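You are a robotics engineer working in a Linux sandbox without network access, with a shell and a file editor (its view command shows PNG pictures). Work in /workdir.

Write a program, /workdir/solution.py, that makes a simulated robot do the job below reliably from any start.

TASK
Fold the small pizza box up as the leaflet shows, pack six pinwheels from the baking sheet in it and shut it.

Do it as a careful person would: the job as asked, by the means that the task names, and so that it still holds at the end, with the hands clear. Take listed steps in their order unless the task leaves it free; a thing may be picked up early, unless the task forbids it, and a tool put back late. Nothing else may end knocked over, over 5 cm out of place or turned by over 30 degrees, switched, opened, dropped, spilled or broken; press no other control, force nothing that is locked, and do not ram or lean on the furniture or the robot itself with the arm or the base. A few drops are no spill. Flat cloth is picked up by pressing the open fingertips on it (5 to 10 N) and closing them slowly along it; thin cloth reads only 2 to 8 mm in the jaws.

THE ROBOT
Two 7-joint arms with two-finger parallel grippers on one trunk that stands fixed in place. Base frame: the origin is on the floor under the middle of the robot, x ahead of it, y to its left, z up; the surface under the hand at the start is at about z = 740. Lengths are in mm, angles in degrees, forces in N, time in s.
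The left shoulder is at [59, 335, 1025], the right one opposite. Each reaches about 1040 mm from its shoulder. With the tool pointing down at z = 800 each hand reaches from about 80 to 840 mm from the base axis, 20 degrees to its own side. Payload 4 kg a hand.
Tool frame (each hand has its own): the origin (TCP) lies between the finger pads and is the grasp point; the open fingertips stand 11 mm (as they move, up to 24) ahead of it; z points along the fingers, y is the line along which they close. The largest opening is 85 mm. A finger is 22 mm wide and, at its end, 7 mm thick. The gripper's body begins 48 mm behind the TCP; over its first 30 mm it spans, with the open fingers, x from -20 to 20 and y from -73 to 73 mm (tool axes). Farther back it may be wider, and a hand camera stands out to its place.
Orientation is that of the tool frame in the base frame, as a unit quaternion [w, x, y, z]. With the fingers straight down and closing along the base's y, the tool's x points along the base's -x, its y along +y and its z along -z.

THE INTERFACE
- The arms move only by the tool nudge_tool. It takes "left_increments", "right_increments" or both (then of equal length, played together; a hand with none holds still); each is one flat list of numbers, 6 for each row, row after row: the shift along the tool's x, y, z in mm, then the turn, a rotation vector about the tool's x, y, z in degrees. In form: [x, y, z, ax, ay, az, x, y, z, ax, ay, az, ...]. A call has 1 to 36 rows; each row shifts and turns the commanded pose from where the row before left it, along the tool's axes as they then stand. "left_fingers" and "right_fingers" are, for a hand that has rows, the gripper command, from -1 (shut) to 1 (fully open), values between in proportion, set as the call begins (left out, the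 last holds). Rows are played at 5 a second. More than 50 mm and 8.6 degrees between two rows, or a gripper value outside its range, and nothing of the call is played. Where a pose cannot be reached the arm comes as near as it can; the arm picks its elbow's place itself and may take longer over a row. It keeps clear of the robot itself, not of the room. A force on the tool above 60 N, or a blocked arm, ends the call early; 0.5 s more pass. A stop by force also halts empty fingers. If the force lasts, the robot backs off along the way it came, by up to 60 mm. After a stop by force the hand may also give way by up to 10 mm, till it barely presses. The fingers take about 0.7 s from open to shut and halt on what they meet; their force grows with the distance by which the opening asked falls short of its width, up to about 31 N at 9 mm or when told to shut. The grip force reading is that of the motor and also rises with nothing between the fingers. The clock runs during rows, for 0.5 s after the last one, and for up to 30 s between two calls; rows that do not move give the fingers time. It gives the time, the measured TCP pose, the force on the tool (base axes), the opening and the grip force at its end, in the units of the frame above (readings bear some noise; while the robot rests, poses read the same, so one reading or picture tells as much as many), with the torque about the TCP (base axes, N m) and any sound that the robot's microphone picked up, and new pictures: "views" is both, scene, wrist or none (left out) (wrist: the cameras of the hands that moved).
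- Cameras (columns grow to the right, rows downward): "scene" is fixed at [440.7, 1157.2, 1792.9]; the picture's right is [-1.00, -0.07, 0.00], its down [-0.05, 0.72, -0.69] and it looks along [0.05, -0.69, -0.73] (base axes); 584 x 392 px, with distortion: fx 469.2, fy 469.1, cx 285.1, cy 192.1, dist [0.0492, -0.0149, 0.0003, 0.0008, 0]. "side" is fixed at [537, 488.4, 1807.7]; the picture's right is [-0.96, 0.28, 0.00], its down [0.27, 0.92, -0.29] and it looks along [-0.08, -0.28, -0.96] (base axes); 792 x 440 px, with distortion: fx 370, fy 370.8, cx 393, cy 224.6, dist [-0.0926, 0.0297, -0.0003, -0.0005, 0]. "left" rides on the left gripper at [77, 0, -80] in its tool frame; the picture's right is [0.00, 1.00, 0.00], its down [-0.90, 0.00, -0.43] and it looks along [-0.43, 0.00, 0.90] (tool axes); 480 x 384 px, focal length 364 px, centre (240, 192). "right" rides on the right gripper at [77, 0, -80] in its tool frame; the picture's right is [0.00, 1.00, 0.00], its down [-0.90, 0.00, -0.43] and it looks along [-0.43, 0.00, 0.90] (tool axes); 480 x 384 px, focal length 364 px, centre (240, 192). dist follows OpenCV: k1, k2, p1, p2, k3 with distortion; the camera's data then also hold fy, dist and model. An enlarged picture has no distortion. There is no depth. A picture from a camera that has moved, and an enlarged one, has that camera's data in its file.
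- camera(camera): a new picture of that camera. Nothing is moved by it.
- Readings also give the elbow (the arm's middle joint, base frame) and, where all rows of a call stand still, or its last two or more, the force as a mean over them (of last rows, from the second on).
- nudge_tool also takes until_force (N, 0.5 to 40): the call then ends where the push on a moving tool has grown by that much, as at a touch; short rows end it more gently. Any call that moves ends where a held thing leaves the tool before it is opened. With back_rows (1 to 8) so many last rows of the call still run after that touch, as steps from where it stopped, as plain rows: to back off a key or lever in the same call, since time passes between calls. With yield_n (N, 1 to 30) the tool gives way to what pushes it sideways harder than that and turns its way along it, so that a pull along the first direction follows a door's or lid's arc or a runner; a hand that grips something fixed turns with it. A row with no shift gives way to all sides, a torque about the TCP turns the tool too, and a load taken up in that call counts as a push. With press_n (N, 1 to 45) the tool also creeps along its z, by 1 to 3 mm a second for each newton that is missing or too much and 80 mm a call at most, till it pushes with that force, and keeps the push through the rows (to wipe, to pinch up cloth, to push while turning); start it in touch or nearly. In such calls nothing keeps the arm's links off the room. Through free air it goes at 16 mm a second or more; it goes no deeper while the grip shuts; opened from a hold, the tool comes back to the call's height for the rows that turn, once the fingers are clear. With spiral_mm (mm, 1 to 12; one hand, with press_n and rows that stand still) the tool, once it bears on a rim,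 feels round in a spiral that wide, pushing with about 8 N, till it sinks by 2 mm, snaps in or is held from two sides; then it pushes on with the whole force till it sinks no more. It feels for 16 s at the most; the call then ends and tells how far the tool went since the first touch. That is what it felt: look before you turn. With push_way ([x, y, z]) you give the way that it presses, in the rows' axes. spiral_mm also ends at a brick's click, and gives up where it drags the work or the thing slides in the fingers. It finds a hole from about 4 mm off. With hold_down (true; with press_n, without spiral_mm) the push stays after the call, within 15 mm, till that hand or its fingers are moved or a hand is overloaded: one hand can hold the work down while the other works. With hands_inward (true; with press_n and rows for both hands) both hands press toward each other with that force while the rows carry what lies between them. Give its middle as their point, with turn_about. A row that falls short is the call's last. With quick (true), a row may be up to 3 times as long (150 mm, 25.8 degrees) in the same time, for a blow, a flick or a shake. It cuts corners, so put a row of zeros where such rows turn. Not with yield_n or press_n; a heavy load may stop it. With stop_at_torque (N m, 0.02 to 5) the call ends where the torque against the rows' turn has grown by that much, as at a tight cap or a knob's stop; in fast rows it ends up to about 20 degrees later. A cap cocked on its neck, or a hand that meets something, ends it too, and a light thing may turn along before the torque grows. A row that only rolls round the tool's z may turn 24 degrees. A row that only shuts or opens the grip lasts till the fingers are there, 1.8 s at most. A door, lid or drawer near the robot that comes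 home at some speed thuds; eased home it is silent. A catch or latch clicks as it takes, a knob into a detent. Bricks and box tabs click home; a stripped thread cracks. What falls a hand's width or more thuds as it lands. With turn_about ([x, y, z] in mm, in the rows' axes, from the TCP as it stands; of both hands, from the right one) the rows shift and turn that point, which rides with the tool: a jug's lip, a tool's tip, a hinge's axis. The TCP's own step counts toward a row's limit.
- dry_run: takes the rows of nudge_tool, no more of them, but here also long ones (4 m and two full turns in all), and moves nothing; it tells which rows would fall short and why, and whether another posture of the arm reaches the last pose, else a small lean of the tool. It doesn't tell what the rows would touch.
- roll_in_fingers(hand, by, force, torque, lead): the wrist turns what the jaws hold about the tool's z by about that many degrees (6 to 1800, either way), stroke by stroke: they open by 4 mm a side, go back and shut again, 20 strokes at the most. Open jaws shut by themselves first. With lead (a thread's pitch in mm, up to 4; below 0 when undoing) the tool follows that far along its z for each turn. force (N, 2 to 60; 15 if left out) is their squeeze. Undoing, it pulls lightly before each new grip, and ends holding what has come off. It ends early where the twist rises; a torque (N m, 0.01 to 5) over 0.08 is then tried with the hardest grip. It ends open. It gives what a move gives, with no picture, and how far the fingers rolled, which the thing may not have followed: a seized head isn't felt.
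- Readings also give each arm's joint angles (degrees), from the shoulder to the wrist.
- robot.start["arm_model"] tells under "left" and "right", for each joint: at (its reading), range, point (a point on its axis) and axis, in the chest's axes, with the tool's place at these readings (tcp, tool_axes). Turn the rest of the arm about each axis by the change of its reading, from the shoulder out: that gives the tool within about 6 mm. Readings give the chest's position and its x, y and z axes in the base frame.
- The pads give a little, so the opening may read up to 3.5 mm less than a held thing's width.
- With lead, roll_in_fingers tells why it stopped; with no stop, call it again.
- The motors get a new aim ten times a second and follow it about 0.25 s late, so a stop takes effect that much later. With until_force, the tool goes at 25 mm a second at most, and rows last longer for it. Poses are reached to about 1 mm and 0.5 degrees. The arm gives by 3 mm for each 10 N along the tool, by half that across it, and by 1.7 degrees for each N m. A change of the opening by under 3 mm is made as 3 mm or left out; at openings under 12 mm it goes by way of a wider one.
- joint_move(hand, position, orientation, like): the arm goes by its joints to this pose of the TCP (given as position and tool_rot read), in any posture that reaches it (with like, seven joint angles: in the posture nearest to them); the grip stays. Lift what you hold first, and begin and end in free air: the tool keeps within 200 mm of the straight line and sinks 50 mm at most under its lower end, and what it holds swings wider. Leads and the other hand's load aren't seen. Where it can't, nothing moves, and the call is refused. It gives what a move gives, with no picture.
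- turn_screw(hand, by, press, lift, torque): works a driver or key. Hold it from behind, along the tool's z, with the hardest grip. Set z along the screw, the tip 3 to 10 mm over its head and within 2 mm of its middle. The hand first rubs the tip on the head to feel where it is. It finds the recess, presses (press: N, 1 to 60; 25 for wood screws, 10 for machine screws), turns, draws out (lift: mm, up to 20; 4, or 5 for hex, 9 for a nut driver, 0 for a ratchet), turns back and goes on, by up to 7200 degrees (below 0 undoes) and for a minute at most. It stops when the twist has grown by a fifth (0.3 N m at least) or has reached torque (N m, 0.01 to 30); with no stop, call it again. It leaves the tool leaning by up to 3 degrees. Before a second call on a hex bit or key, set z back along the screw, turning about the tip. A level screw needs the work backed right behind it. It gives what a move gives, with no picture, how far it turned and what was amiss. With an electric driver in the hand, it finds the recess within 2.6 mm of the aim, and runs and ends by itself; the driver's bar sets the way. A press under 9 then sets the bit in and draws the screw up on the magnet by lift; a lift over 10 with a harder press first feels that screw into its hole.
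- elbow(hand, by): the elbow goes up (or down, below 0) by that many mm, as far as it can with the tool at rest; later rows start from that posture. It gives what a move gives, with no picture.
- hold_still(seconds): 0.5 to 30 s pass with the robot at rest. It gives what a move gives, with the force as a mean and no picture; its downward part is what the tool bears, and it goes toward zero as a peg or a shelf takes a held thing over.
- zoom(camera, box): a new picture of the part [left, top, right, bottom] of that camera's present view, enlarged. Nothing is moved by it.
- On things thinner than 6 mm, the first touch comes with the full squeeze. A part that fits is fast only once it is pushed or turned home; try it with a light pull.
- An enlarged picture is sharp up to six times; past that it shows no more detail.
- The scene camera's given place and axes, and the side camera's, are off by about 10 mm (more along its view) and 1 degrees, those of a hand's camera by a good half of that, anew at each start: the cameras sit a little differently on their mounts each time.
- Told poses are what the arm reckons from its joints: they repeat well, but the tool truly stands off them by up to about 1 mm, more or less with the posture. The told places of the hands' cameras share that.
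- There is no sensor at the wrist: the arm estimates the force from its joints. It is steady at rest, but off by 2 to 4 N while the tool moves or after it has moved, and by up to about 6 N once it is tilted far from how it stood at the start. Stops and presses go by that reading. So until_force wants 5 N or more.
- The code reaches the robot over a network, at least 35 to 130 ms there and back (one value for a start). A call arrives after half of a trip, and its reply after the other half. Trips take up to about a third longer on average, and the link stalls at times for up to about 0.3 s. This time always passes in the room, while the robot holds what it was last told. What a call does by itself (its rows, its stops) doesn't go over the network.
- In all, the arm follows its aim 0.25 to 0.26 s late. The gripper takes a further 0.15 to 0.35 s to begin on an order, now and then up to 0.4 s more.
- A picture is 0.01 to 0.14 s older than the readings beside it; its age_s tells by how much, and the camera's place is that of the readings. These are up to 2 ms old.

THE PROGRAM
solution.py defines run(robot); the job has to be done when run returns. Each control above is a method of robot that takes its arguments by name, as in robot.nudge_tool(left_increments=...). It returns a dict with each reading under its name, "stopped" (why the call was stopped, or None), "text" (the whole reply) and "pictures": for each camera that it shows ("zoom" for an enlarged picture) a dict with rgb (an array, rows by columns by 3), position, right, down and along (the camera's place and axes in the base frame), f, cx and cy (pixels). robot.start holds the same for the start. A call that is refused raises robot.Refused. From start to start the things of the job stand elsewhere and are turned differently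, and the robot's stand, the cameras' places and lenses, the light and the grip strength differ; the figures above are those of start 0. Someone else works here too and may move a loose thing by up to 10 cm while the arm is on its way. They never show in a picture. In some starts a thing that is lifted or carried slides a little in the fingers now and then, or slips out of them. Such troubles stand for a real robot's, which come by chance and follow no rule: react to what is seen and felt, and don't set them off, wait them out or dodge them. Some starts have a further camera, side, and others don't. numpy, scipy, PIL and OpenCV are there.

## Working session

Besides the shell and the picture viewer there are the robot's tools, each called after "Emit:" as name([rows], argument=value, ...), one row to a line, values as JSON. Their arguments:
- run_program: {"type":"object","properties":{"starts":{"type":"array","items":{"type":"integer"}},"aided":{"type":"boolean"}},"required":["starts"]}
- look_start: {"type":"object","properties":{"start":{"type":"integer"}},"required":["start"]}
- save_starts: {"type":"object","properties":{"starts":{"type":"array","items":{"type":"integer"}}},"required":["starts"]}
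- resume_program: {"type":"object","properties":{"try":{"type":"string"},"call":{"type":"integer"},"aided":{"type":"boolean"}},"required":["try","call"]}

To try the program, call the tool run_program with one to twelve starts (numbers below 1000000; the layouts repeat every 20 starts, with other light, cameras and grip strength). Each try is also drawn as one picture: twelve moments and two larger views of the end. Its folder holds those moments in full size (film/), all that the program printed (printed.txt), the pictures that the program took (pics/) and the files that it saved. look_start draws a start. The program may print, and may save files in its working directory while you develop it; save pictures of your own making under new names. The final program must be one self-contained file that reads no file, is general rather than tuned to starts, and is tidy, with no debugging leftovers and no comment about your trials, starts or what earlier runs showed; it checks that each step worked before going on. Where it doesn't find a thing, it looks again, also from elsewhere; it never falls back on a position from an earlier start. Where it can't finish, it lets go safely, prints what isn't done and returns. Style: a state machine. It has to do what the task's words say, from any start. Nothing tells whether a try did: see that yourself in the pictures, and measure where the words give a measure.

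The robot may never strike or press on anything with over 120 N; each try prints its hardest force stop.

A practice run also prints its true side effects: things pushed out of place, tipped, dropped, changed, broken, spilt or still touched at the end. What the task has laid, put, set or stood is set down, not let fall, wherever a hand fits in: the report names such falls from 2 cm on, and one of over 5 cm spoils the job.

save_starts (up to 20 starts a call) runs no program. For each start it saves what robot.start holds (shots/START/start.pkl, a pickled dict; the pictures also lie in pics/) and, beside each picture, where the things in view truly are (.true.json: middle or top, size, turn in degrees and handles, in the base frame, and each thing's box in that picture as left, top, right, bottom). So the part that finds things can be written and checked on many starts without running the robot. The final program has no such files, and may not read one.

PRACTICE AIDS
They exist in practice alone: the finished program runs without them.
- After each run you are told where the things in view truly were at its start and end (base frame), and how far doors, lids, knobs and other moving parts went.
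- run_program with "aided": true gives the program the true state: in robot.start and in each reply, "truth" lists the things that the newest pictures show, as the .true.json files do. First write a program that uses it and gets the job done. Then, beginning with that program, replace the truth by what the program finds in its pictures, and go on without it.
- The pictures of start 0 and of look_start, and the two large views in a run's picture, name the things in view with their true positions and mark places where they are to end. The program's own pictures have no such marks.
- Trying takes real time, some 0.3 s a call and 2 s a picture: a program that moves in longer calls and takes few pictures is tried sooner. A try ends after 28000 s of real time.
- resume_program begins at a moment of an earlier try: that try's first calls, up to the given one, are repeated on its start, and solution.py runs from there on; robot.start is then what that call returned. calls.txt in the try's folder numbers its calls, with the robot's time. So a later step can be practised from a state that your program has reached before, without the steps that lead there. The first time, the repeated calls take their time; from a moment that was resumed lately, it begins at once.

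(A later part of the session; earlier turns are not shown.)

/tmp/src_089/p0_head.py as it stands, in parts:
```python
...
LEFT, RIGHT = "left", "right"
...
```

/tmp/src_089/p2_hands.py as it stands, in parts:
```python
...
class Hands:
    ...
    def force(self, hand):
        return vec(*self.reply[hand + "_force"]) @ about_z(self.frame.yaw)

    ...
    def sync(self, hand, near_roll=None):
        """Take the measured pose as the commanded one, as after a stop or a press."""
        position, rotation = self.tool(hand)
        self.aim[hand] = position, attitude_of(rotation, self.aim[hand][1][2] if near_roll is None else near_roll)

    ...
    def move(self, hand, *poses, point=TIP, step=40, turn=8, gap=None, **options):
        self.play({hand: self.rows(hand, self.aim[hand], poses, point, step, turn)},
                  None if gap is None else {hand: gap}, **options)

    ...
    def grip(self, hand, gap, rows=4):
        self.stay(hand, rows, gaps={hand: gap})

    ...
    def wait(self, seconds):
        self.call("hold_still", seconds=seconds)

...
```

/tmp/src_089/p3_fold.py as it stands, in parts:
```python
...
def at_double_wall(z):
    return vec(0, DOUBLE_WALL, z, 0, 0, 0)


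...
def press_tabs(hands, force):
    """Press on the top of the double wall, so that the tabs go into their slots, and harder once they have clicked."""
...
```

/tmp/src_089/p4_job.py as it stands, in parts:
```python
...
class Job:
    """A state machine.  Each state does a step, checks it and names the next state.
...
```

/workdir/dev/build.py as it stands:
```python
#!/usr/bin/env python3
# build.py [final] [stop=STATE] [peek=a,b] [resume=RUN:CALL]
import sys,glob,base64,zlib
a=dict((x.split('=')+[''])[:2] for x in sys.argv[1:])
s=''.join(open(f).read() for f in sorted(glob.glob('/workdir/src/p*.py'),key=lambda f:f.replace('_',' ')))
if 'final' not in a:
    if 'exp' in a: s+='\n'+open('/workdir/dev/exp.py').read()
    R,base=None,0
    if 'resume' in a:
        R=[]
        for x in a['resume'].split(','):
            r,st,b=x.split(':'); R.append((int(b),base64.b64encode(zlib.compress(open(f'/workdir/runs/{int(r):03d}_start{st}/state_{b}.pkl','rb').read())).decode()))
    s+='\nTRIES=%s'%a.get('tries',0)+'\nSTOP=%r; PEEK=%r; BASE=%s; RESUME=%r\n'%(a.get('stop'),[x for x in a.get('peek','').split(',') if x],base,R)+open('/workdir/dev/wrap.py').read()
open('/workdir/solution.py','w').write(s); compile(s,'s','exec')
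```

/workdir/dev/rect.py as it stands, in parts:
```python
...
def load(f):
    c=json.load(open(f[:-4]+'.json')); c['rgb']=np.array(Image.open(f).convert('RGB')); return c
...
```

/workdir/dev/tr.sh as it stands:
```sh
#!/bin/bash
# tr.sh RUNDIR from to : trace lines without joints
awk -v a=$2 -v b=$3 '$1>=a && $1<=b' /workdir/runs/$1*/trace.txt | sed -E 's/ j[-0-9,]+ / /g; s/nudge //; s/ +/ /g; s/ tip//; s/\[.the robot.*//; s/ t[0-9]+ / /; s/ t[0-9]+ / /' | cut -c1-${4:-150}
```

```bash
cd /workdir; cp /tmp/final_089.py solution.py; bash dev/tr.sh 091_start37282 290 330 150; sed -n 290,322p runs/089_start37282/calls.txt | tr '\n' ';'; echo; tail -36 runs/091_start37282/calls.txt | tr '\n' ';'
```

```text
291 r -0.1 -144.4 138.2 F 1 -1 -2 g76.3 f0 e1 box 549,159,741 y-7 FS=83 WT=59 NS=85 FFE=81 FW=16 
292 r 0.4 -130.9 46.7 F -1 -1 -1 g76.3 f0 e1 box 549,159,741 y-7 WT=59 FW=16 FS=83 FFE=81 NFE=81 
293 r 0.3 -72.1 62.4 F -0 -5 1 g76.8 f2 e3 box 549,159,741 y-7 WT=56 FW=89 FS=80 FFE=98 NFE=96 
294 r 0.4 -80.4 70.1 F -1 -3 -3 g76.8 f2 e1 box 549,159,741 y-7 WT=55 FW=88 FS=80 FFE=96 NFE=94 
295 r 0.4 -85.6 66.7 F -1 -3 -2 g66.5 f2 e1 box 549,159,741 y-7 WT=55 FW=88 FS=80 FFE=95 NFE=94 
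296 r 0.4 -89.3 63.3 F -1 -3 -1 g56.8 f1 e1 box 549,159,741 y-7 WT=55 FW=88 FS=81 FFE=96 NFE=94 
297 r 0.3 -93.1 59.4 F 1 -3 -2 g46.1 f2 e1 box 549,159,741 y-7 WT=55 FW=88 FS=81 FFE=96 NFE=95 
298 r 0.6 -96.1 55.5 F -2 -3 -2 g36.4 f1 e1 box 549,159,741 y-7 WT=55 FW=89 FS=81 FFE=97 NFE=95 
299 r 1.0 -87.0 25.2 F -1 -5 6 g34.9 f6 e5 box 549,159,741 y-7 WT=98 IW=34 FW=91 FS=91 FFE=92 NFE=92 
300 r 1.0 -90.1 25.3 F -3 -10 9 g28.7 f9 e6 box 549,159,741 y-7 WT=97 IW=44 FW=90 FS=91 FFE=91 NFE=91 
301 r 1.4 -95.3 19.0 F -2 -3 8 g28.7 f8 e7 box 549,159,741 y-7 WT=99 IW=57 FW=90 FFE=91 FS=91 NFE=91 
302 r 1.5 -102.3 20.8 F -7 -18 14 g13.9 f40 e10 box 549,159,741 y-7 WT=70 IW=110 FW=90 FFE=90 FS=91 NFE=90 
303 r 1.5 -102.2 20.9 F -2 -5 9 g13.9 f36 e6 box 549,159,741 y-7 WT=69 IW=111 FW=90 FFE=90 FS=91 NFE=90 
304 r 1.3 -101.1 20.7 F -1 -5 7 g12.8 f31 e6 box 549,159,741 y-7 WT=68 IW=112 FW=90 FFE=90 FS=91 NFE=90 
305 r 1.3 -99.9 20.5 F -1 -8 7 g10.0 f38 e5 box 549,159,741 y-7 WT=66 IW=113 FW=90 FFE=90 FS=91 NFE=90 
306 r 1.3 -99.3 20.8 F -0 2 -1 g22.4 f1 e5 box 549,159,741 y-7 WT=74 IW=92 FW=89 FFE=90 FS=90 NFE=90 
307 r -0.8 -97.8 16.1 F 1 1 1 g22.4 f1 e5 box 549,159,741 y-7 IW=91 WT=75 FW=89 FFE=90 NFE=90 FS=89 
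308 r -1.7 -96.9 4.4 F 0 2 1 g22.4 f2 e5 box 549,159,741 y-7 IW=90 FW=89 WT=78 NFE=90 FFE=90 FS=89 
309 r -1.5 -99.8 4.0 F -4 -3 2 g9.2 f41 e4 box 549,159,741 y-7 IW=111 FW=90 WT=69 NFE=90 FFE=90 FS=88 
310 r -1.5 -100.4 3.6 F -0 -1 0 g21.9 f0 e5 box 549,159,741 y-7 FW=90 IW=109 WT=70 NFE=90 FFE=90 FS=88 
311 r -0.4 -94.2 74.7 F 0 -1 -1 g21.9 f0 e5 box 549,159,741 y-7 WT=70 IW=109 FS=88 FW=90 FFE=90 NFE=90 
312 r 0.6 -93.6 74.3 F -0 -1 -0 g0.0 f33 e6 box 549,159,741 y-7 WT=70 IW=109 FS=88 FW=90 FFE=90 NFE=90 
313 r -0.1 -97.7 59.0 F 0 -1 -1 g0.0 f32 e0 box 549,159,741 y-7 WT=70 IW=109 FW=90 FS=88 FFE=90 NFE=90 
314 r -0.3 -97.5 53.3 F -5 -6 21 g0.0 f31 e6 box 549,159,741 y-7 WT=70 IW=109 FW=90 FS=88 FFE=90 NFE=90 
315 r 0.2 -97.8 100.1 F -0 -2 -1 g0.0 f32 e19 box 549,159,741 y-7 FS=88 WT=70 IW=109 FW=90 FFE=90 NFE=90 
316 r -0.3 -98.6 75.3 F 0 -0 0 g21.9 f0 e1 box 549,159,741 y-7 WT=70 IW=109 FS=88 FW=90 FFE=90 NFE=90 
317 r 0.4 -98.9 8.1 F -1 -0 0 g21.9 f0 e1 box 549,159,741 y-7 IW=108 FW=90 WT=70 FFE=90 NFE=90 FS=88 
318 r -0.1 -100.0 8.8 F -0 -3 -0 g9.2 f41 e2 box 549,159,741 y-7 IW=110 FW=90 WT=71 FFE=90 NFE=90 FS=88 
319 r -0.6 -98.8 8.2 F 1 -1 -2 g21.9 f0 e1 box 549,159,741 y-7 IW=104 FW=90 WT=74 FFE=90 NFE=90 FS=88 
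320 r 0.3 -98.3 75.6 F -1 -0 -2 g21.9 f0 e1 box 549,159,741 y-7 WT=76 FS=88 IW=103 FW=90 FFE=90 NFE=90 
321 r 0.5 -97.7 76.0 F -1 0 -2 g0.0 f32 e1 box 549,159,741 y-7 WT=76 FS=88 IW=103 FW=90 FFE=90 NFE=90 
322 r 0.6 -97.8 58.7 F -1 -1 0 g0.0 f33 e1 box 549,159,741 y-7 WT=76 IW=103 FW=90 FS=88 FFE=90 NFE=90 
323 r -0.3 -96.4 51.4 F -8 -7 28 g0.0 f31 e8 box 549,159,741 y-7 WT=90 IW=89 FW=91 FS=89 FFE=90 NFE=90 ['heard: click, click']
324 r -0.3 -96.2 51.1 F -10 -9 34 g0.0 f31 e8 box 549,159,741 y-7 WT=93 IW=86 FW=91 FS=90 FFE=90 NFE=90 
325 r 0.7 -97.7 88.2 F -0 0 0 g0.0 f32 e31 box 549,159,741 y-7 WT=94 FS=90 FW=89 IW=86 FFE=90 NFE=90 
290 580.2 s camera;291 585.3 s nudge_tool;292 587.3 s nudge_tool;293 591.7 s nudge_tool;294 593.3 s nudge_tool;295 594.5 s nudge_tool;296 595.7 s nudge_tool;297 596.9 s nudge_tool;298 598.0 s nudge_tool;299 603.6 s nudge_tool;300 605.9 s nudge_tool;301 608.3 s nudge_tool;302 610.7 s nudge_tool;303 611.5 s nudge_tool;304 612.7 s nudge_tool;305 614.6 s nudge_tool;306 617.7 s nudge_tool;307 618.6 s nudge_tool;308 619.6 s nudge_tool;309 621.8 s nudge_tool;310 624.4 s nudge_tool;311 626.0 s nudge_tool;312 628.0 s nudge_tool;313 629.0 s nudge_tool;314 631.9 s nudge_tool;315 633.3 s nudge_tool;316 634.6 s nudge_tool;317 637.2 s nudge_tool;318 639.6 s nudge_tool;319 642.0 s nudge_tool;320 643.4 s nudge_tool;321 645.8 s nudge_tool;322 649.9 s joint_move;
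290 580.2 s camera;291 582.0 s nudge_tool;292 584.0 s nudge_tool;293 588.6 s nudge_tool;294 590.1 s nudge_tool;295 591.3 s nudge_tool;296 592.5 s nudge_tool;297 593.9 s nudge_tool;298 595.0 s nudge_tool;299 601.1 s nudge_tool;300 603.3 s nudge_tool;301 605.9 s nudge_tool;302 608.0 s nudge_tool;303 608.7 s nudge_tool;304 609.9 s nudge_tool;305 611.8 s nudge_tool;306 614.4 s nudge_tool;307 615.2 s nudge_tool;308 616.2 s nudge_tool;309 618.3 s nudge_tool;310 621.0 s nudge_tool;311 622.5 s nudge_tool;312 624.3 s nudge_tool;313 625.5 s nudge_tool;314 628.5 s nudge_tool;315 629.9 s nudge_tool;316 631.2 s nudge_tool;317 633.5 s nudge_tool;318 635.8 s nudge_tool;319 637.7 s nudge_tool;320 639.3 s nudge_tool;321 641.1 s nudge_tool;322 642.3 s nudge_tool;323 645.3 s nudge_tool;324 648.2 s nudge_tool;325 649.7 s nudge_tool;
```

```bash
cd /workdir; for r in 087_start114 086_start122; do n=$(grep '== lock_front' runs/$r/log.txt | head -1 | awk '{print $4}'); echo $r; bash dev/tr.sh $r $((n-5)) $((n+11)) 130; done; for d in runs/08[467]_*; do a=$(grep '== lock_front' $d/log.txt | head -1 | awk '{print $4}'); b=$(grep '== fold_back_ears' $d/log.txt | head -1 | awk '{print $4}'); echo -n "$(basename $d | cut -c10-) n=$((b-a)) "; bash dev/tr.sh $(basename $d) $((a+3)) $((a+5)) 130 | awk '{printf "z%s %s ",$5,$12; for(i=1;i<=NF;i++) if($i~/^WT=/) printf "%s | ",$i}'; echo; done; sed -n 340,449p runs/089_start37282/calls.txt | awk '{printf "%s:%.1f%s ",$1,$2-p,($4=="nudge_tool"?"":$4); p=$2}'
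```

```text
087_start114
205 r -0.1 -93.8 17.7 F -1 6 6 g29.2 f6 e6 box 416,243,741 y-4 WT=98 IW=58 FW=90 NFE=90 FFE=90 FS=91 FBE=-6 
206 r -0.2 -100.6 19.7 F -6 -10 12 g14.4 f39 e8 box 416,243,741 y-4 WT=70 IW=110 FW=90 NFE=90 FFE=90 FS=91 FBE=-6 
207 r -0.1 -100.5 19.6 F -3 1 7 g14.4 f39 e5 box 416,243,741 y-4 WT=70 IW=110 FW=90 NFE=90 FFE=90 FS=91 FBE=-6 
208 r -0.4 -99.5 19.1 F -3 1 5 g13.0 f36 e4 box 416,243,741 y-4 WT=69 IW=111 FW=90 NFE=90 FFE=90 FS=91 FBE=-6 
209 r -0.4 -98.4 18.7 F -3 0 5 g10.4 f28 e3 box 416,243,741 y-4 WT=69 IW=111 FW=90 NFE=90 FFE=90 FS=91 FBE=-6 
210 r -0.2 -98.0 18.6 F -1 1 -2 g22.3 f0 e3 box 416,243,741 y-4 WT=77 IW=102 FW=90 NFE=90 FFE=90 FS=90 FBE=-6 
211 r 0.3 -100.5 15.7 F 0 0 -1 g22.3 f0 e3 box 416,243,741 y-4 WT=77 IW=102 FW=90 NFE=90 FFE=90 FS=90 FBE=-6 
212 r -0.0 -100.7 5.0 F 0 0 -1 g22.3 f0 e3 box 416,243,741 y-4 FW=90 IW=102 WT=77 NFE=90 FFE=90 FS=90 FBE=-6 
213 r -0.3 -98.4 5.3 F -1 3 -1 g9.4 f40 e3 box 416,243,741 y-4 IW=103 FW=90 WT=78 NFE=90 FFE=90 FS=90 FBE=-6 
214 r 0.2 -100.9 4.5 F 0 1 -1 g22.0 f0 e4 box 416,243,741 y-4 FW=90 IW=101 WT=78 NFE=90 FFE=90 FS=90 FBE=-6 
215 r -0.2 -98.5 75.5 F -2 -0 -1 g22.0 f0 e1 box 416,243,741 y-4 WT=78 FS=89 IW=100 FW=90 NFE=90 FFE=90 FBE=-6 
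216 r -0.5 -98.4 75.0 F -1 -0 -0 g0.0 f32 e0 box 416,243,741 y-4 WT=79 IW=100 FS=89 FW=90 NFE=90 FFE=90 FBE=-6 
217 r 0.1 -97.1 58.8 F -0 0 -1 g0.0 f31 e0 box 416,243,741 y-4 WT=79 IW=100 FW=90 FS=89 NFE=90 FFE=90 FBE=-6 
218 r 0.6 -95.9 51.3 F -4 -5 21 g0.0 f30 e8 box 416,243,741 y-4 WT=87 IW=92 FW=91 FS=89 NFE=91 FFE=90 FBE=-6 ['heard: click, click
219 r 0.6 -95.7 50.8 F -7 -10 34 g0.0 f29 e8 box 416,243,741 y-4 WT=91 IW=88 FW=91 FS=89 NFE=91 FFE=90 FBE=-6 
220 r 0.7 -97.0 89.7 F -1 0 -2 g0.0 f30 e29 box 416,243,741 y-4 WT=91 FS=89 IW=88 FW=89 NFE=90 FFE=90 FBE=-6 
221 r -0.2 -97.8 129.1 F -0 2 -2 g0.0 f31 e1 box 416,243,741 y-4 FS=89 WT=91 FBE=-6 IW=88 FW=89 NS=89 FFE=90 
086_start122
223 r 1.4 -94.3 19.5 F 1 3 5 g28.1 f5 e7 box 557,170,741 y7 WT=98 IW=58 FW=90 FFE=90 NFE=90 FS=90 
224 r 1.7 -100.7 21.5 F -5 -9 12 g14.1 f35 e10 box 557,170,741 y7 WT=70 IW=110 FW=90 FFE=90 NFE=90 FS=90 
225 r 1.6 -100.7 21.4 F -2 0 6 g14.1 f35 e7 box 557,170,741 y7 WT=70 IW=110 FW=90 FFE=90 NFE=90 FS=90 
226 r 1.5 -99.9 21.3 F -1 -1 7 g11.8 f30 e6 box 557,170,741 y7 WT=66 IW=114 FW=90 FFE=90 NFE=90 FS=90 
227 r 1.8 -98.8 20.8 F 0 -1 7 g10.0 f36 e5 box 557,170,741 y7 WT=66 IW=114 FW=90 FFE=90 NFE=90 FS=90 
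228 r 2.1 -98.2 20.9 F 2 2 -0 g22.6 f1 e6 box 557,170,741 y7 WT=72 IW=94 FW=89 FFE=90 NFE=90 FS=90 
229 r -0.8 -99.7 17.6 F 2 3 2 g22.6 f2 e3 box 557,170,741 y7 WT=76 IW=94 FW=89 NFE=90 FFE=90 FS=90 
230 r -1.6 -97.6 7.0 F 1 4 3 g22.9 f2 e2 box 557,170,741 y7 IW=94 FW=89 WT=76 NFE=90 FFE=90 FS=89 
231 r -1.5 -99.1 7.2 F -0 2 4 g9.6 f36 e2 box 557,170,741 y7 IW=111 FW=90 WT=69 NFE=90 FFE=90 FS=89 
232 r -1.4 -99.2 7.1 F 1 -0 -1 g21.8 f0 e2 box 557,170,741 y7 IW=105 FW=90 WT=74 NFE=90 FFE=90 FS=88 
233 r -1.6 -97.8 70.7 F 0 -1 -2 g21.8 f0 e5 box 557,170,741 y7 WT=75 IW=104 FW=90 FS=88 NFE=90 FFE=90 
234 r -0.6 -97.8 70.8 F -0 -1 -1 g0.0 f28 e4 box 557,170,741 y7 WT=75 IW=104 FW=90 FS=88 NFE=90 FFE=90 
235 r 0.2 -97.4 58.7 F 0 -0 0 g0.0 f28 e0 box 557,170,741 y7 WT=76 IW=103 FW=90 FS=88 NFE=90 FFE=90 
236 r 0.1 -96.1 51.4 F -6 -3 20 g0.0 f26 e8 box 557,170,741 y7 WT=86 IW=93 FW=90 FS=89 NFE=91 FFE=91 ['heard: click, click']
237 r -0.3 -96.0 50.6 F -10 -6 34 g0.0 f26 e8 box 557,170,741 y7 WT=92 IW=87 FW=91 FS=90 NFE=90 FFE=90 
238 r 0.0 -97.1 85.5 F -0 -0 -3 g0.0 f28 e34 box 557,170,741 y7 WT=92 FS=90 IW=87 FW=89 NFE=90 FFE=90 
239 r -0.7 -97.6 130.6 F 1 1 -2 g0.0 f28 e1 box 557,170,741 y7 FS=90 WT=92 IW=87 FW=89 NS=90 FFE=90 
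102 n=10 z4.7 e4 WT=70 | z4.6 e3 WT=75 | z75.6 e1 WT=76 | 
103 n=10 z4.4 e4 WT=79 | z4.3 e4 WT=79 | z75.3 e1 WT=79 | 
104 n=10 z6.9 e1 WT=79 | z7.3 e2 WT=80 | z74.8 e0 WT=80 | 
105 n=10 z8.0 e1 WT=80 | z7.7 e0 WT=80 | z75.8 e1 WT=80 | 
106 n=10 z7.8 e1 WT=79 | z7.6 e1 WT=79 | z75.2 e0 WT=80 | 
107 n=19 z5.7 e3 WT=68 | z5.4 e3 WT=70 | z72.4 e3 WT=70 | 
108 n=10 z7.8 e1 WT=79 | z8.0 e0 WT=79 | z75.3 e0 WT=79 | 
109 n=10 z5.0 e3 WT=70 | z4.5 e4 WT=75 | z75.2 e0 WT=76 | 
110 n=10 z6.8 e2 WT=70 | z6.4 e2 WT=74 | z71.8 e3 WT=75 | 
111 n=10 z5.8 e2 WT=69 | z6.0 e2 WT=74 | z72.7 e4 WT=75 | 
112 n=10 z4.9 e4 WT=80 | z4.5 e4 WT=80 | z75.1 e3 WT=80 | 
113 n=10 z4.9 e3 WT=70 | z4.5 e4 WT=76 | z74.0 e1 WT=77 | 
122 n=10 z7.2 e2 WT=69 | z7.1 e2 WT=74 | z70.7 e5 WT=75 | 
124 n=10 z4.6 e4 WT=70 | z4.3 e4 WT=77 | z72.8 e6 WT=78 | 
114 n=10 z5.3 e3 WT=78 | z4.5 e4 WT=78 | z75.5 e1 WT=78 | 
115 n=10 z4.2 e4 WT=78 | z4.3 e4 WT=79 | z75.4 e1 WT=79 | 
116 n=10 z5.2 e3 WT=80 | z5.3 e3 WT=80 | z74.5 e1 WT=80 | 
117 n=10 z5.4 e3 WT=80 | z5.7 e3 WT=80 | z75.3 e0 WT=80 | 
118 n=10 z5.3 e3 WT=70 | z5.5 e3 WT=74 | z75.5 e1 WT=75 | 
119 n=10 z4.9 e3 WT=77 | z5.1 e3 WT=78 | z74.6 e1 WT=78 | 
120 n=10 z5.0 e3 WT=78 | z4.7 e4 WT=79 | z75.9 e2 WT=79 | 
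121 n=10 z6.9 e1 WT=80 | z6.5 e2 WT=80 | z75.7 e2 WT=80 | 
123 n=10 z3.8 e4 WT=69 | z3.5 e5 WT=76 | z75.4 e1 WT=76 | 
130 n=10 z7.8 e1 WT=80 | z7.2 e1 WT=80 | z76.2 e1 WT=80 | 
340:692.7camera 341:8.4 342:2.0 343:3.8 344:1.6 345:1.2 346:1.2 347:1.2 348:1.2 349:5.6 350:2.3 351:2.5 352:2.5 353:0.8 354:1.2 355:1.3 356:2.6 357:0.8 358:1.0 359:2.6 360:2.6 361:1.6 362:2.2 363:0.9 364:3.0 365:1.4 366:1.3 367:2.6 368:2.0 369:2.6 370:1.4 371:2.4 372:4.1joint_move 373:12.4joint_move 374:7.5 375:0.8 376:0.1camera 377:1.6 378:0.8 379:0.1camera 380:1.9 381:2.6 382:2.0 383:2.7 384:2.6 385:3.9 386:0.8 387:0.1camera 388:3.0 389:0.8 390:0.1camera 391:8.5 392:2.0 393:3.8 394:1.6 395:1.1 396:1.2 397:1.7 398:1.2 399:5.6 400:2.3 401:2.4 402:2.4 403:0.8 404:1.2 405:1.7 406:2.6 407:0.8 408:1.2 409:2.6 410:2.6 411:1.6 412:2.0 413:1.7 414:3.0 415:1.5 416:1.3 417:2.6 418:2.8 419:2.4 420:1.4 421:2.4 422:4.1joint_move 423:12.4joint_move 424:7.4 425:0.8 426:0.0camera 427:1.7 428:0.8 429:0.0camera 430:2.0 431:2.6 432:1.9 433:2.7 434:2.6 435:3.1 436:1.6 437:0.1camera 438:3.0 439:0.8 440:0.1camera 441:8.6 442:2.9 443:2.4 444:2.0 445:1.6 446:1.8 447:2.4 448:1.3 449:2.6 
```

```bash
cd /workdir; cp dev/exp.py /tmp/exp_old.py; cat > dev/exp.py <<'E'
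def _lock(self):
    h=self.hands; h.wait(0.5); h.robot.camera(camera='right'); h.robot.camera(camera='scene')
    for z in range(67,7,-4):
        h.move(RIGHT, at_double_wall(z), step=8, contact=True)
        if h.force(RIGHT)[2]>25: break
    h.robot.camera(camera='right')
    return 'done'
Job.lock_front_wall=_lock
E
python3 - <<'E'
import pickle
d=pickle.load(open('/workdir/runs/089_start37282/state_290.pkl','rb')); d['state']='lock_front_wall'
pickle.dump(d,open('/workdir/runs/089_start37282/state_316.pkl','wb'))
E
python3 dev/build.py exp tries=1 resume=89:37282:316
```

```text
(no output)
```

Emit:
resume_program(try="089_start37282", call=316, aided=true)

```text
start 37282: the program ran to its end; ended at 644 s after 14 calls; force stops 0; side effects: pizzabox is still touched; pizzabox inner is still touched; picture: runs/092_start37282/film.png
truly, at the start (base frame, mm): small pizza box middle [546.0, 216.0, 741.0], turned 30.0 degrees; pinwheel middle [683.0, -251.0, 755.0], turned -59.0 degrees; small pizza box inside top [545.0, 218.0, 743.0], turned 30.0 degrees; pinwheel middle [724.0, -146.0, 755.0], turned 27.0 degrees; pinwheel middle [693.0, -73.0, 755.0], turned -112.0 degrees; pinwheel middle [652.0, -177.0, 755.0], turned -167.0 degrees; pinwheel middle [621.0, -103.0, 755.0], turned -56.0 degrees; pinwheel middle [755.0, -220.0, 755.0], turned -178.0 degrees; small pizza box left side middle [441.0, 156.0, 741.0], turned to 0.0 degrees (shut 90.0, open 0.0); small pizza box left front ear middle [504.0, 46.0, 741.0], turned to 0.0 degrees (shut 90.0, open 0.0); small pizza box left back ear middle [379.0, 266.0, 741.0], turned to 0.0 degrees (shut 90.0, open 0.0); small pizza box front wall middle [608.0, 107.0, 741.0], turned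 to -0.0 degrees (shut 90.0, open 0.0); small pizza box wall top middle [622.0, 82.0, 741.0], turned to -0.0 degrees (shut 90.0, open 0.0); small pizza box inner wall middle [636.0, 59.0, 741.0], turned to -0.0 degrees (shut 90.0, open 0.0); small pizza box back wall middle [484.0, 326.0, 741.0], turned to -0.0 degrees (shut 90.0, open 0.0); small pizza box right side middle [651.0, 276.0, 741.0], turned to 0.0 degrees (shut 90.0, open 0.0)
truly, at the end (base frame, mm): small pizza box middle [549.0, 158.0, 741.0], turned -7.0 degrees; pinwheel middle [694.0, -278.0, 755.0], turned -56.0 degrees; small pizza box inside top [549.0, 160.0, 743.0], turned -7.0 degrees; pinwheel middle [729.0, -172.0, 755.0], turned 30.0 degrees; pinwheel middle [694.0, -100.0, 755.0], turned -109.0 degrees; pinwheel middle [659.0, -206.0, 755.0], turned -164.0 degrees; pinwheel middle [624.0, -134.0, 755.0], turned -53.0 degrees; pinwheel middle [764.0, -244.0, 755.0], turned -174.0 degrees; small pizza box inner wall middle [537.0, 56.0, 790.0], turned to 71.3 degrees (shut 90.0, open 0.0); small pizza box wall top middle [534.0, 31.0, 785.0], turned to 50.3 degrees (shut 90.0, open 0.0); small pizza box front wall middle [535.0, 44.0, 762.0], turned to 55.3 degrees (shut 90.0, open 0.0); small pizza box right side middle [645.0, 147.0, 766.0], turned to 90.2 degrees (shut 90.0, open 0.0); small pizza box right front ear middle [604.0, 52.0, 766.0], turned to 89.0 degrees (shut 90.0, open 0.0); small pizza box left front ear middle [471.0, 68.0, 766.0], turned to 88.7 degrees (shut 90.0, open 0.0); small pizza box back wall middle [564.0, 284.0, 741.0], turned to 0.0 degrees (shut 90.0, open 0.0); small pizza box right back ear middle [660.0, 272.0, 766.0], turned to -0.6 degrees (shut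 90.0, open 0.0)
truly, parts that move: small pizza box left side turns from 90 (shut) to 0 (open) degrees: 0 at the start, 0 to 84.8 on the way, 84.8 at the end; small pizza box left front ear turns from 90 (shut) to 0 (open) degrees: 0 at the start, 0 to 93.8 on the way, 88.7 at the end; small pizza box left back ear turns from 90 (shut) to 0 (open) degrees: 0 at the start, -6.6 to 0 on the way, -6.6 at the end; small pizza box front wall turns from 90 (shut) to 0 (open) degrees: -0 at the start, -0 to 90.6 on the way, 55.3 at the end; small pizza box wall top turns from 90 (shut) to 0 (open) degrees: -0 at the start, -0 to 98.6 on the way, 50.3 at the end; small pizza box inner wall turns from 90 (shut) to 0 (open) degrees: -0 at the start, -0 to 117.4 on the way, 71.3 at the end; small pizza box back wall turns from 90 (shut) to 0 (open) degrees: -0 at the start, -0 to -0 on the way, 0 at the end; small pizza box right side turns from 90 (shut) to 0 (open) degrees: 0 at the start, 0 to 91.1 on the way, 90.2 at the end
```

```bash
cd /workdir; cp /tmp/final_089.py solution.py; bash dev/tr.sh 092_start37282 300 340 140; ls runs/092_start37282/pics runs/092_start37282/film | tr '\n' ' '
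```

```text
317 hold_ box 549,159,741 y-7 IW=64 WT=53 FS=87 FW=52 FFE=85 NFE=85 
318 camer box 549,159,741 y-7 IW=64 WT=53 FS=87 FW=52 FFE=85 NFE=85 
319 camer box 549,159,741 y-7 IW=64 WT=53 FS=87 FW=52 FFE=85 NFE=85 
320 r 0.2 -99.0 66.6 F 1 -1 -2 g21.9 f0 e1 box 549,159,741 y-7 IW=64 WT=53 FS=87 FW=52 FFE=85 NFE=85 
321 r 0.2 -98.6 62.8 F -1 -2 -1 g21.9 f0 e0 box 549,159,741 y-7 IW=64 WT=53 FW=52 FS=87 FFE=85 NFE=85 
322 r -0.2 -98.1 58.3 F -1 -1 -2 g21.9 f0 e1 box 549,159,741 y-7 IW=64 WT=53 FW=52 FS=87 FFE=85 NFE=85 
323 r -0.0 -97.5 56.6 F -1 -2 3 g21.9 f0 e2 box 549,159,741 y-7 IW=64 WT=53 FW=54 FS=87 FFE=87 NFE=87 
324 r -0.0 -96.5 54.8 F -1 1 5 g21.9 f0 e4 box 549,159,741 y-7 IW=65 WT=53 FW=55 FS=88 FFE=88 NFE=88 
325 r 0.2 -96.3 52.4 F -2 1 7 g21.9 f2 e6 box 549,159,741 y-7 IW=69 WT=53 FW=54 FS=90 FFE=88 NFE=88 
326 r 0.3 -94.9 51.9 F -3 1 11 g22.4 f1 e9 box 549,159,741 y-7 IW=69 WT=52 FW=55 FS=90 FFE=88 NFE=88 
327 r 0.3 -93.6 51.3 F -3 1 16 g22.8 f3 e13 box 549,158,741 y-7 IW=71 WT=50 FW=55 FS=90 FFE=88 NFE=88 
328 r 0.2 -93.4 51.1 F -4 0 22 g23.1 f4 e17 box 549,158,741 y-7 IW=71 WT=50 FW=55 FS=90 FFE=88 NFE=88 
329 r 0.3 -93.1 50.9 F -5 -1 28 g23.6 f5 e20 box 549,158,741 y-7 IW=71 WT=50 FW=55 FS=90 FFE=89 NFE=89 
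330 camer box 549,158,741 y-7 IW=71 WT=50 FW=55 FS=90 FFE=89 NFE=89 
runs/092_start37282/film: 00_580s.png 01_580s.png 02_611s.png 03_611s.png 04_611s.png 05_611s.png 06_636s.png 07_636s.png 08_636s.png 09_636s.png 10_644s.png 11_644s.png  runs/092_start37282/pics: 367_right.json 367_right.png 368_scene.json 368_scene.png 379_right.json 379_right.png 
```

```bash
cd /workdir; cat > dev/exp.py <<'E'
def _lock(self):
    h=self.hands; h.wait(0.5); h.robot.camera(camera='scene')
    for z in (12,20,30,40,50,60,75):
        h.move(RIGHT, at_double_wall(z), step=15, contact=True)
    h.wait(3)
    press_tabs(h,20)
    h.wait(3)
    return 'done'
Job.lock_front_wall=_lock
E
cp runs/089_start37282/state_316.pkl runs/089_start37282/state_310.pkl
python3 dev/build.py exp tries=1 resume=89:37282:310
```

```text
(no output)
```

Emit:
resume_program(try="089_start37282", call=310, aided=true)

```text
start 37282: the program ran to its end; ended at 646 s after 15 calls; force stops 0; side effects: pizzabox is still touched; picture: runs/093_start37282/film.png
truly, at the start (base frame, mm): small pizza box middle [546.0, 216.0, 741.0], turned 30.0 degrees; pinwheel middle [683.0, -251.0, 755.0], turned -59.0 degrees; small pizza box inside top [545.0, 218.0, 743.0], turned 30.0 degrees; pinwheel middle [724.0, -146.0, 755.0], turned 27.0 degrees; pinwheel middle [693.0, -73.0, 755.0], turned -112.0 degrees; pinwheel middle [652.0, -177.0, 755.0], turned -167.0 degrees; pinwheel middle [621.0, -103.0, 755.0], turned -56.0 degrees; pinwheel middle [755.0, -220.0, 755.0], turned -178.0 degrees; small pizza box left side middle [441.0, 156.0, 741.0], turned to 0.0 degrees (shut 90.0, open 0.0); small pizza box left front ear middle [504.0, 46.0, 741.0], turned to 0.0 degrees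 (shut 90.0, open 0.0); small pizza box left back ear middle [379.0, 266.0, 741.0], turned to 0.0 degrees (shut 90.0, open 0.0); small pizza box front wall middle [608.0, 107.0, 741.0], turned to -0.0 degrees (shut 90.0, open 0.0); small pizza box wall top middle [622.0, 82.0, 741.0], turned to -0.0 degrees (shut 90.0, open 0.0); small pizza box inner wall middle [636.0, 59.0, 741.0], turned to -0.0 degrees (shut 90.0, open 0.0); small pizza box back wall middle [484.0, 326.0, 741.0], turned to -0.0 degrees (shut 90.0, open 0.0); small pizza box right side middle [651.0, 276.0, 741.0], turned to 0.0 degrees (shut 90.0, open 0.0)
truly, at the end (base frame, mm): small pizza box middle [549.0, 158.0, 741.0], turned -7.0 degrees; pinwheel middle [694.0, -278.0, 755.0], turned -56.0 degrees; small pizza box inside top [549.0, 160.0, 743.0], turned -7.0 degrees; pinwheel middle [729.0, -172.0, 755.0], turned 30.0 degrees; pinwheel middle [694.0, -100.0, 755.0], turned -109.0 degrees; pinwheel middle [659.0, -206.0, 755.0], turned -164.0 degrees; pinwheel middle [624.0, -134.0, 755.0], turned -53.0 degrees; pinwheel middle [764.0, -244.0, 755.0], turned -174.0 degrees; small pizza box inner wall middle [536.0, 53.0, 792.0], turned to 64.6 degrees (shut 90.0, open 0.0); small pizza box right side middle [646.0, 147.0, 766.0], turned to 86.8 degrees (shut 90.0, open 0.0); small pizza box wall top middle [534.0, 28.0, 784.0], turned to 52.0 degrees (shut 90.0, open 0.0); small pizza box front wall middle [535.0, 42.0, 761.0], turned to 52.0 degrees (shut 90.0, open 0.0); small pizza box back wall middle [564.0, 284.0, 741.0], turned to 0.0 degrees (shut 90.0, open 0.0); small pizza box right back ear middle [662.0, 272.0, 766.0], turned to -0.6 degrees (shut 90.0, open 0.0); small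 pizza box right front ear middle [605.0, 50.0, 768.0], turned to 84.9 degrees (shut 90.0, open 0.0); small pizza box left front ear middle [469.0, 67.0, 768.0], turned to 84.9 degrees (shut 90.0, open 0.0)
truly, parts that move: small pizza box left side turns from 90 (shut) to 0 (open) degrees: 0 at the start, 0 to 84.8 on the way, 84.8 at the end; small pizza box left front ear turns from 90 (shut) to 0 (open) degrees: 0 at the start, 0 to 93.8 on the way, 84.9 at the end; small pizza box left back ear turns from 90 (shut) to 0 (open) degrees: 0 at the start, -6.6 to 0 on the way, -6.6 at the end; small pizza box front wall turns from 90 (shut) to 0 (open) degrees: -0 at the start, -0 to 90.6 on the way, 52 at the end; small pizza box wall top turns from 90 (shut) to 0 (open) degrees: -0 at the start, -0 to 98.6 on the way, 52 at the end; small pizza box inner wall turns from 90 (shut) to 0 (open) degrees: -0 at the start, -0 to 117.4 on the way, 64.6 at the end; small pizza box back wall turns from 90 (shut) to 0 (open) degrees: -0 at the start, -0 to -0 on the way, 0 at the end; small pizza box right side turns from 90 (shut) to 0 (open) degrees: 0 at the start, 0 to 91.1 on the way, 86.8 at the end
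```

```bash
cd /workdir; cp /tmp/final_089.py solution.py; bash dev/tr.sh 093_start37282 300 340 140
```

```text
311 hold_ box 549,159,741 y-7 FW=89 IW=99 WT=73 NFE=90 FFE=90 FS=88 
312 camer box 549,159,741 y-7 FW=89 IW=99 WT=73 NFE=90 FFE=90 FS=88 
313 r -1.0 -97.1 11.0 F -2 1 0 g21.9 f1 e2 box 549,159,741 y-7 IW=94 FW=89 WT=73 NFE=90 FFE=90 FS=88 
314 r 0.4 -97.3 18.1 F 1 0 -1 g21.9 f1 e3 box 549,159,741 y-7 WT=72 IW=92 FW=88 FFE=89 FS=88 NFE=90 
315 r -0.6 -96.4 28.4 F -0 1 -2 g22.4 f0 e3 box 549,159,741 y-7 WT=69 IW=86 FW=88 FS=88 FFE=89 NFE=89 
316 r 0.8 -96.7 38.4 F 0 -1 -1 g22.4 f1 e3 box 549,159,741 y-7 WT=66 IW=76 FW=87 FS=88 FFE=89 NFE=89 
317 r 0.2 -97.4 47.9 F -0 -3 -2 g22.4 f0 e3 box 549,159,741 y-7 WT=59 IW=68 FW=86 FS=86 FFE=89 NFE=89 
318 r -0.5 -95.2 59.2 F -2 -1 0 g21.9 f1 e4 box 549,159,741 y-7 IW=61 WT=52 FW=58 FS=85 FFE=85 NFE=85 
319 r 0.1 -95.7 72.9 F 0 -1 -1 g21.9 f0 e4 box 549,159,741 y-7 IW=61 WT=52 FS=84 FW=52 FFE=83 NFE=83 
320 hold_ box 549,159,741 y-7 IW=61 WT=52 FS=84 FW=52 FFE=83 NFE=83 
321 r 0.5 -95.2 73.3 F -0 -1 -1 g0.0 f33 e4 box 549,159,741 y-7 IW=61 WT=52 FS=84 FW=52 FFE=83 NFE=83 
322 r -0.3 -97.2 59.3 F -2 -2 -0 g0.0 f32 e0 box 549,158,741 y-7 IW=61 WT=52 FW=52 FS=84 FFE=83 NFE=83 
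323 r -0.5 -93.1 51.5 F -4 -1 20 g0.0 f31 e8 box 549,158,741 y-7 IW=69 WT=52 FW=56 FS=90 FFE=88 NFE=88 
324 r -0.7 -97.4 96.1 F -1 -1 -1 g0.0 f32 e23 box 549,158,741 y-7 IW=65 FS=87 WT=52 FW=52 FFE=85 NFE=85 
325 hold_ box 549,158,741 y-7 IW=65 FS=87 WT=52 FW=52 FFE=85 NFE=85 
```

```bash
cd /workdir
cat > dev/exp.py <<'E'
def _lock(self):
    h=self.hands; h.wait(0.5)
    for g in (12.5,15.5,18.5,22): h.grip(RIGHT,g,5)
    h.sync(RIGHT)
    h.move(RIGHT, at_double_wall(75), step=15, contact=True)
    h.wait(3)
    press_tabs(h,20)
    return 'done'
Job.lock_front_wall=_lock
E
cp runs/089_start37282/state_316.pkl runs/089_start37282/state_309.pkl
python3 dev/build.py exp tries=1 resume=89:37282:309
```

```text
(no output)
```

Emit:
resume_program(try="089_start37282", call=309, aided=true)

```text
start 37282: the program ran to its end; ended at 645 s after 12 calls; force stops 0; side effects: pizzabox is still touched; picture: runs/094_start37282/film.png
truly, at the start (base frame, mm): small pizza box middle [546.0, 216.0, 741.0], turned 30.0 degrees; pinwheel middle [683.0, -251.0, 755.0], turned -59.0 degrees; small pizza box inside top [545.0, 218.0, 743.0], turned 30.0 degrees; pinwheel middle [724.0, -146.0, 755.0], turned 27.0 degrees; pinwheel middle [693.0, -73.0, 755.0], turned -112.0 degrees; pinwheel middle [652.0, -177.0, 755.0], turned -167.0 degrees; pinwheel middle [621.0, -103.0, 755.0], turned -56.0 degrees; pinwheel middle [755.0, -220.0, 755.0], turned -178.0 degrees; small pizza box left side middle [441.0, 156.0, 741.0], turned to 0.0 degrees (shut 90.0, open 0.0); small pizza box left front ear middle [504.0, 46.0, 741.0], turned to 0.0 degrees (shut 90.0, open 0.0); small pizza box left back ear middle [379.0, 266.0, 741.0], turned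 to 0.0 degrees (shut 90.0, open 0.0); small pizza box front wall middle [608.0, 107.0, 741.0], turned to -0.0 degrees (shut 90.0, open 0.0); small pizza box wall top middle [622.0, 82.0, 741.0], turned to -0.0 degrees (shut 90.0, open 0.0); small pizza box inner wall middle [636.0, 59.0, 741.0], turned to -0.0 degrees (shut 90.0, open 0.0); small pizza box back wall middle [484.0, 326.0, 741.0], turned to -0.0 degrees (shut 90.0, open 0.0); small pizza box right side middle [651.0, 276.0, 741.0], turned to 0.0 degrees (shut 90.0, open 0.0)
truly, at the end (base frame, mm): small pizza box middle [549.0, 159.0, 741.0], turned -7.0 degrees; pinwheel middle [694.0, -278.0, 755.0], turned -56.0 degrees; small pizza box inside top [549.0, 160.0, 743.0], turned -7.0 degrees; pinwheel middle [729.0, -172.0, 755.0], turned 30.0 degrees; pinwheel middle [694.0, -100.0, 755.0], turned -109.0 degrees; pinwheel middle [659.0, -206.0, 755.0], turned -164.0 degrees; pinwheel middle [624.0, -134.0, 755.0], turned -53.0 degrees; pinwheel middle [764.0, -244.0, 755.0], turned -174.0 degrees; small pizza box wall top middle [537.0, 61.0, 790.0], turned to 91.0 degrees (shut 90.0, open 0.0); small pizza box right side middle [645.0, 147.0, 766.0], turned to 89.5 degrees (shut 90.0, open 0.0); small pizza box inner wall middle [538.0, 65.0, 766.0], turned to 88.2 degrees (shut 90.0, open 0.0); small pizza box front wall middle [537.0, 57.0, 766.0], turned to 89.4 degrees (shut 90.0, open 0.0); small pizza box back wall middle [564.0, 284.0, 741.0], turned to 0.0 degrees (shut 90.0, open 0.0); small pizza box right front ear middle [604.0, 53.0, 766.0], turned to 89.6 degrees (shut 90.0, open 0.0); small pizza box right back ear middle [661.0, 272.0, 766.0], turned to -0.6 degrees (shut 90.0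, open 0.0); small pizza box left front ear middle [471.0, 69.0, 766.0], turned to 89.6 degrees (shut 90.0, open 0.0)
truly, parts that move: small pizza box left side turns from 90 (shut) to 0 (open) degrees: 0 at the start, 0 to 84.8 on the way, 84.8 at the end; small pizza box left front ear turns from 90 (shut) to 0 (open) degrees: 0 at the start, 0 to 93.8 on the way, 89.6 at the end; small pizza box left back ear turns from 90 (shut) to 0 (open) degrees: 0 at the start, -6.6 to 0 on the way, -6.6 at the end; small pizza box front wall turns from 90 (shut) to 0 (open) degrees: -0 at the start, -0 to 90.6 on the way, 89.4 at the end; small pizza box wall top turns from 90 (shut) to 0 (open) degrees: -0 at the start, -0 to 98.6 on the way, 91 at the end; small pizza box inner wall turns from 90 (shut) to 0 (open) degrees: -0 at the start, -0 to 117.4 on the way, 88.2 at the end; small pizza box back wall turns from 90 (shut) to 0 (open) degrees: -0 at the start, -0 to -0 on the way, 0 at the end; small pizza box right side turns from 90 (shut) to 0 (open) degrees: 0 at the start, 0 to 91.1 on the way, 89.5 at the end
```

```bash
cd /workdir; cp /tmp/final_089.py solution.py; bash dev/tr.sh 094_start37282 300 340 140
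```

```text
310 hold_ box 549,159,741 y-7 IW=112 FW=90 WT=68 NFE=90 FFE=90 FS=88 
311 r -1.5 -99.8 3.8 F 1 -0 -1 g12.1 f0 e0 box 549,159,741 y-7 IW=106 FW=90 WT=73 NFE=90 FFE=90 FS=88 
312 r -1.5 -100.3 4.0 F 0 -1 -1 g15.1 f0 e0 box 549,159,741 y-7 IW=105 FW=90 WT=74 NFE=90 FFE=90 FS=88 
313 r -1.5 -100.1 3.9 F 0 -0 0 g19.2 f0 e0 box 549,159,741 y-7 IW=104 FW=90 WT=75 NFE=90 FFE=90 FS=88 
314 r -1.2 -99.7 4.3 F 1 -1 -0 g21.9 f0 e1 box 549,159,741 y-7 IW=104 FW=90 WT=75 FFE=90 NFE=90 FS=88 
315 r -0.2 -96.8 73.0 F 0 -1 -0 g21.9 f0 e3 box 549,159,741 y-7 WT=75 IW=104 FS=88 FW=90 FFE=90 NFE=90 
316 hold_ box 549,159,741 y-7 WT=75 IW=104 FS=88 FW=90 FFE=90 NFE=90 
317 r -0.1 -96.6 72.7 F -0 -1 -1 g0.0 f32 e3 box 549,159,741 y-7 WT=75 IW=104 FS=88 FW=90 FFE=90 NFE=90 
318 r 0.5 -97.5 58.9 F -2 -1 -1 g0.0 f32 e1 box 549,159,741 y-7 WT=75 IW=104 FW=90 FS=88 FFE=90 NFE=90 
319 r 0.0 -96.6 51.9 F -5 -6 20 g0.0 f31 e7 box 549,159,741 y-7 WT=84 IW=95 FW=91 FS=89 FFE=91 NFE=91 ['heard: click, click']
320 r 0.0 -96.1 51.1 F -9 -10 34 g0.0 f30 e8 box 549,159,741 y-7 WT=92 IW=88 FW=91 FS=90 FFE=90 NFE=90 
321 r 0.3 -97.8 88.3 F -0 0 -2 g0.0 f32 e31 box 549,159,741 y-7 WT=91 FS=90 IW=88 FW=89 FFE=90 NFE=90 
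```

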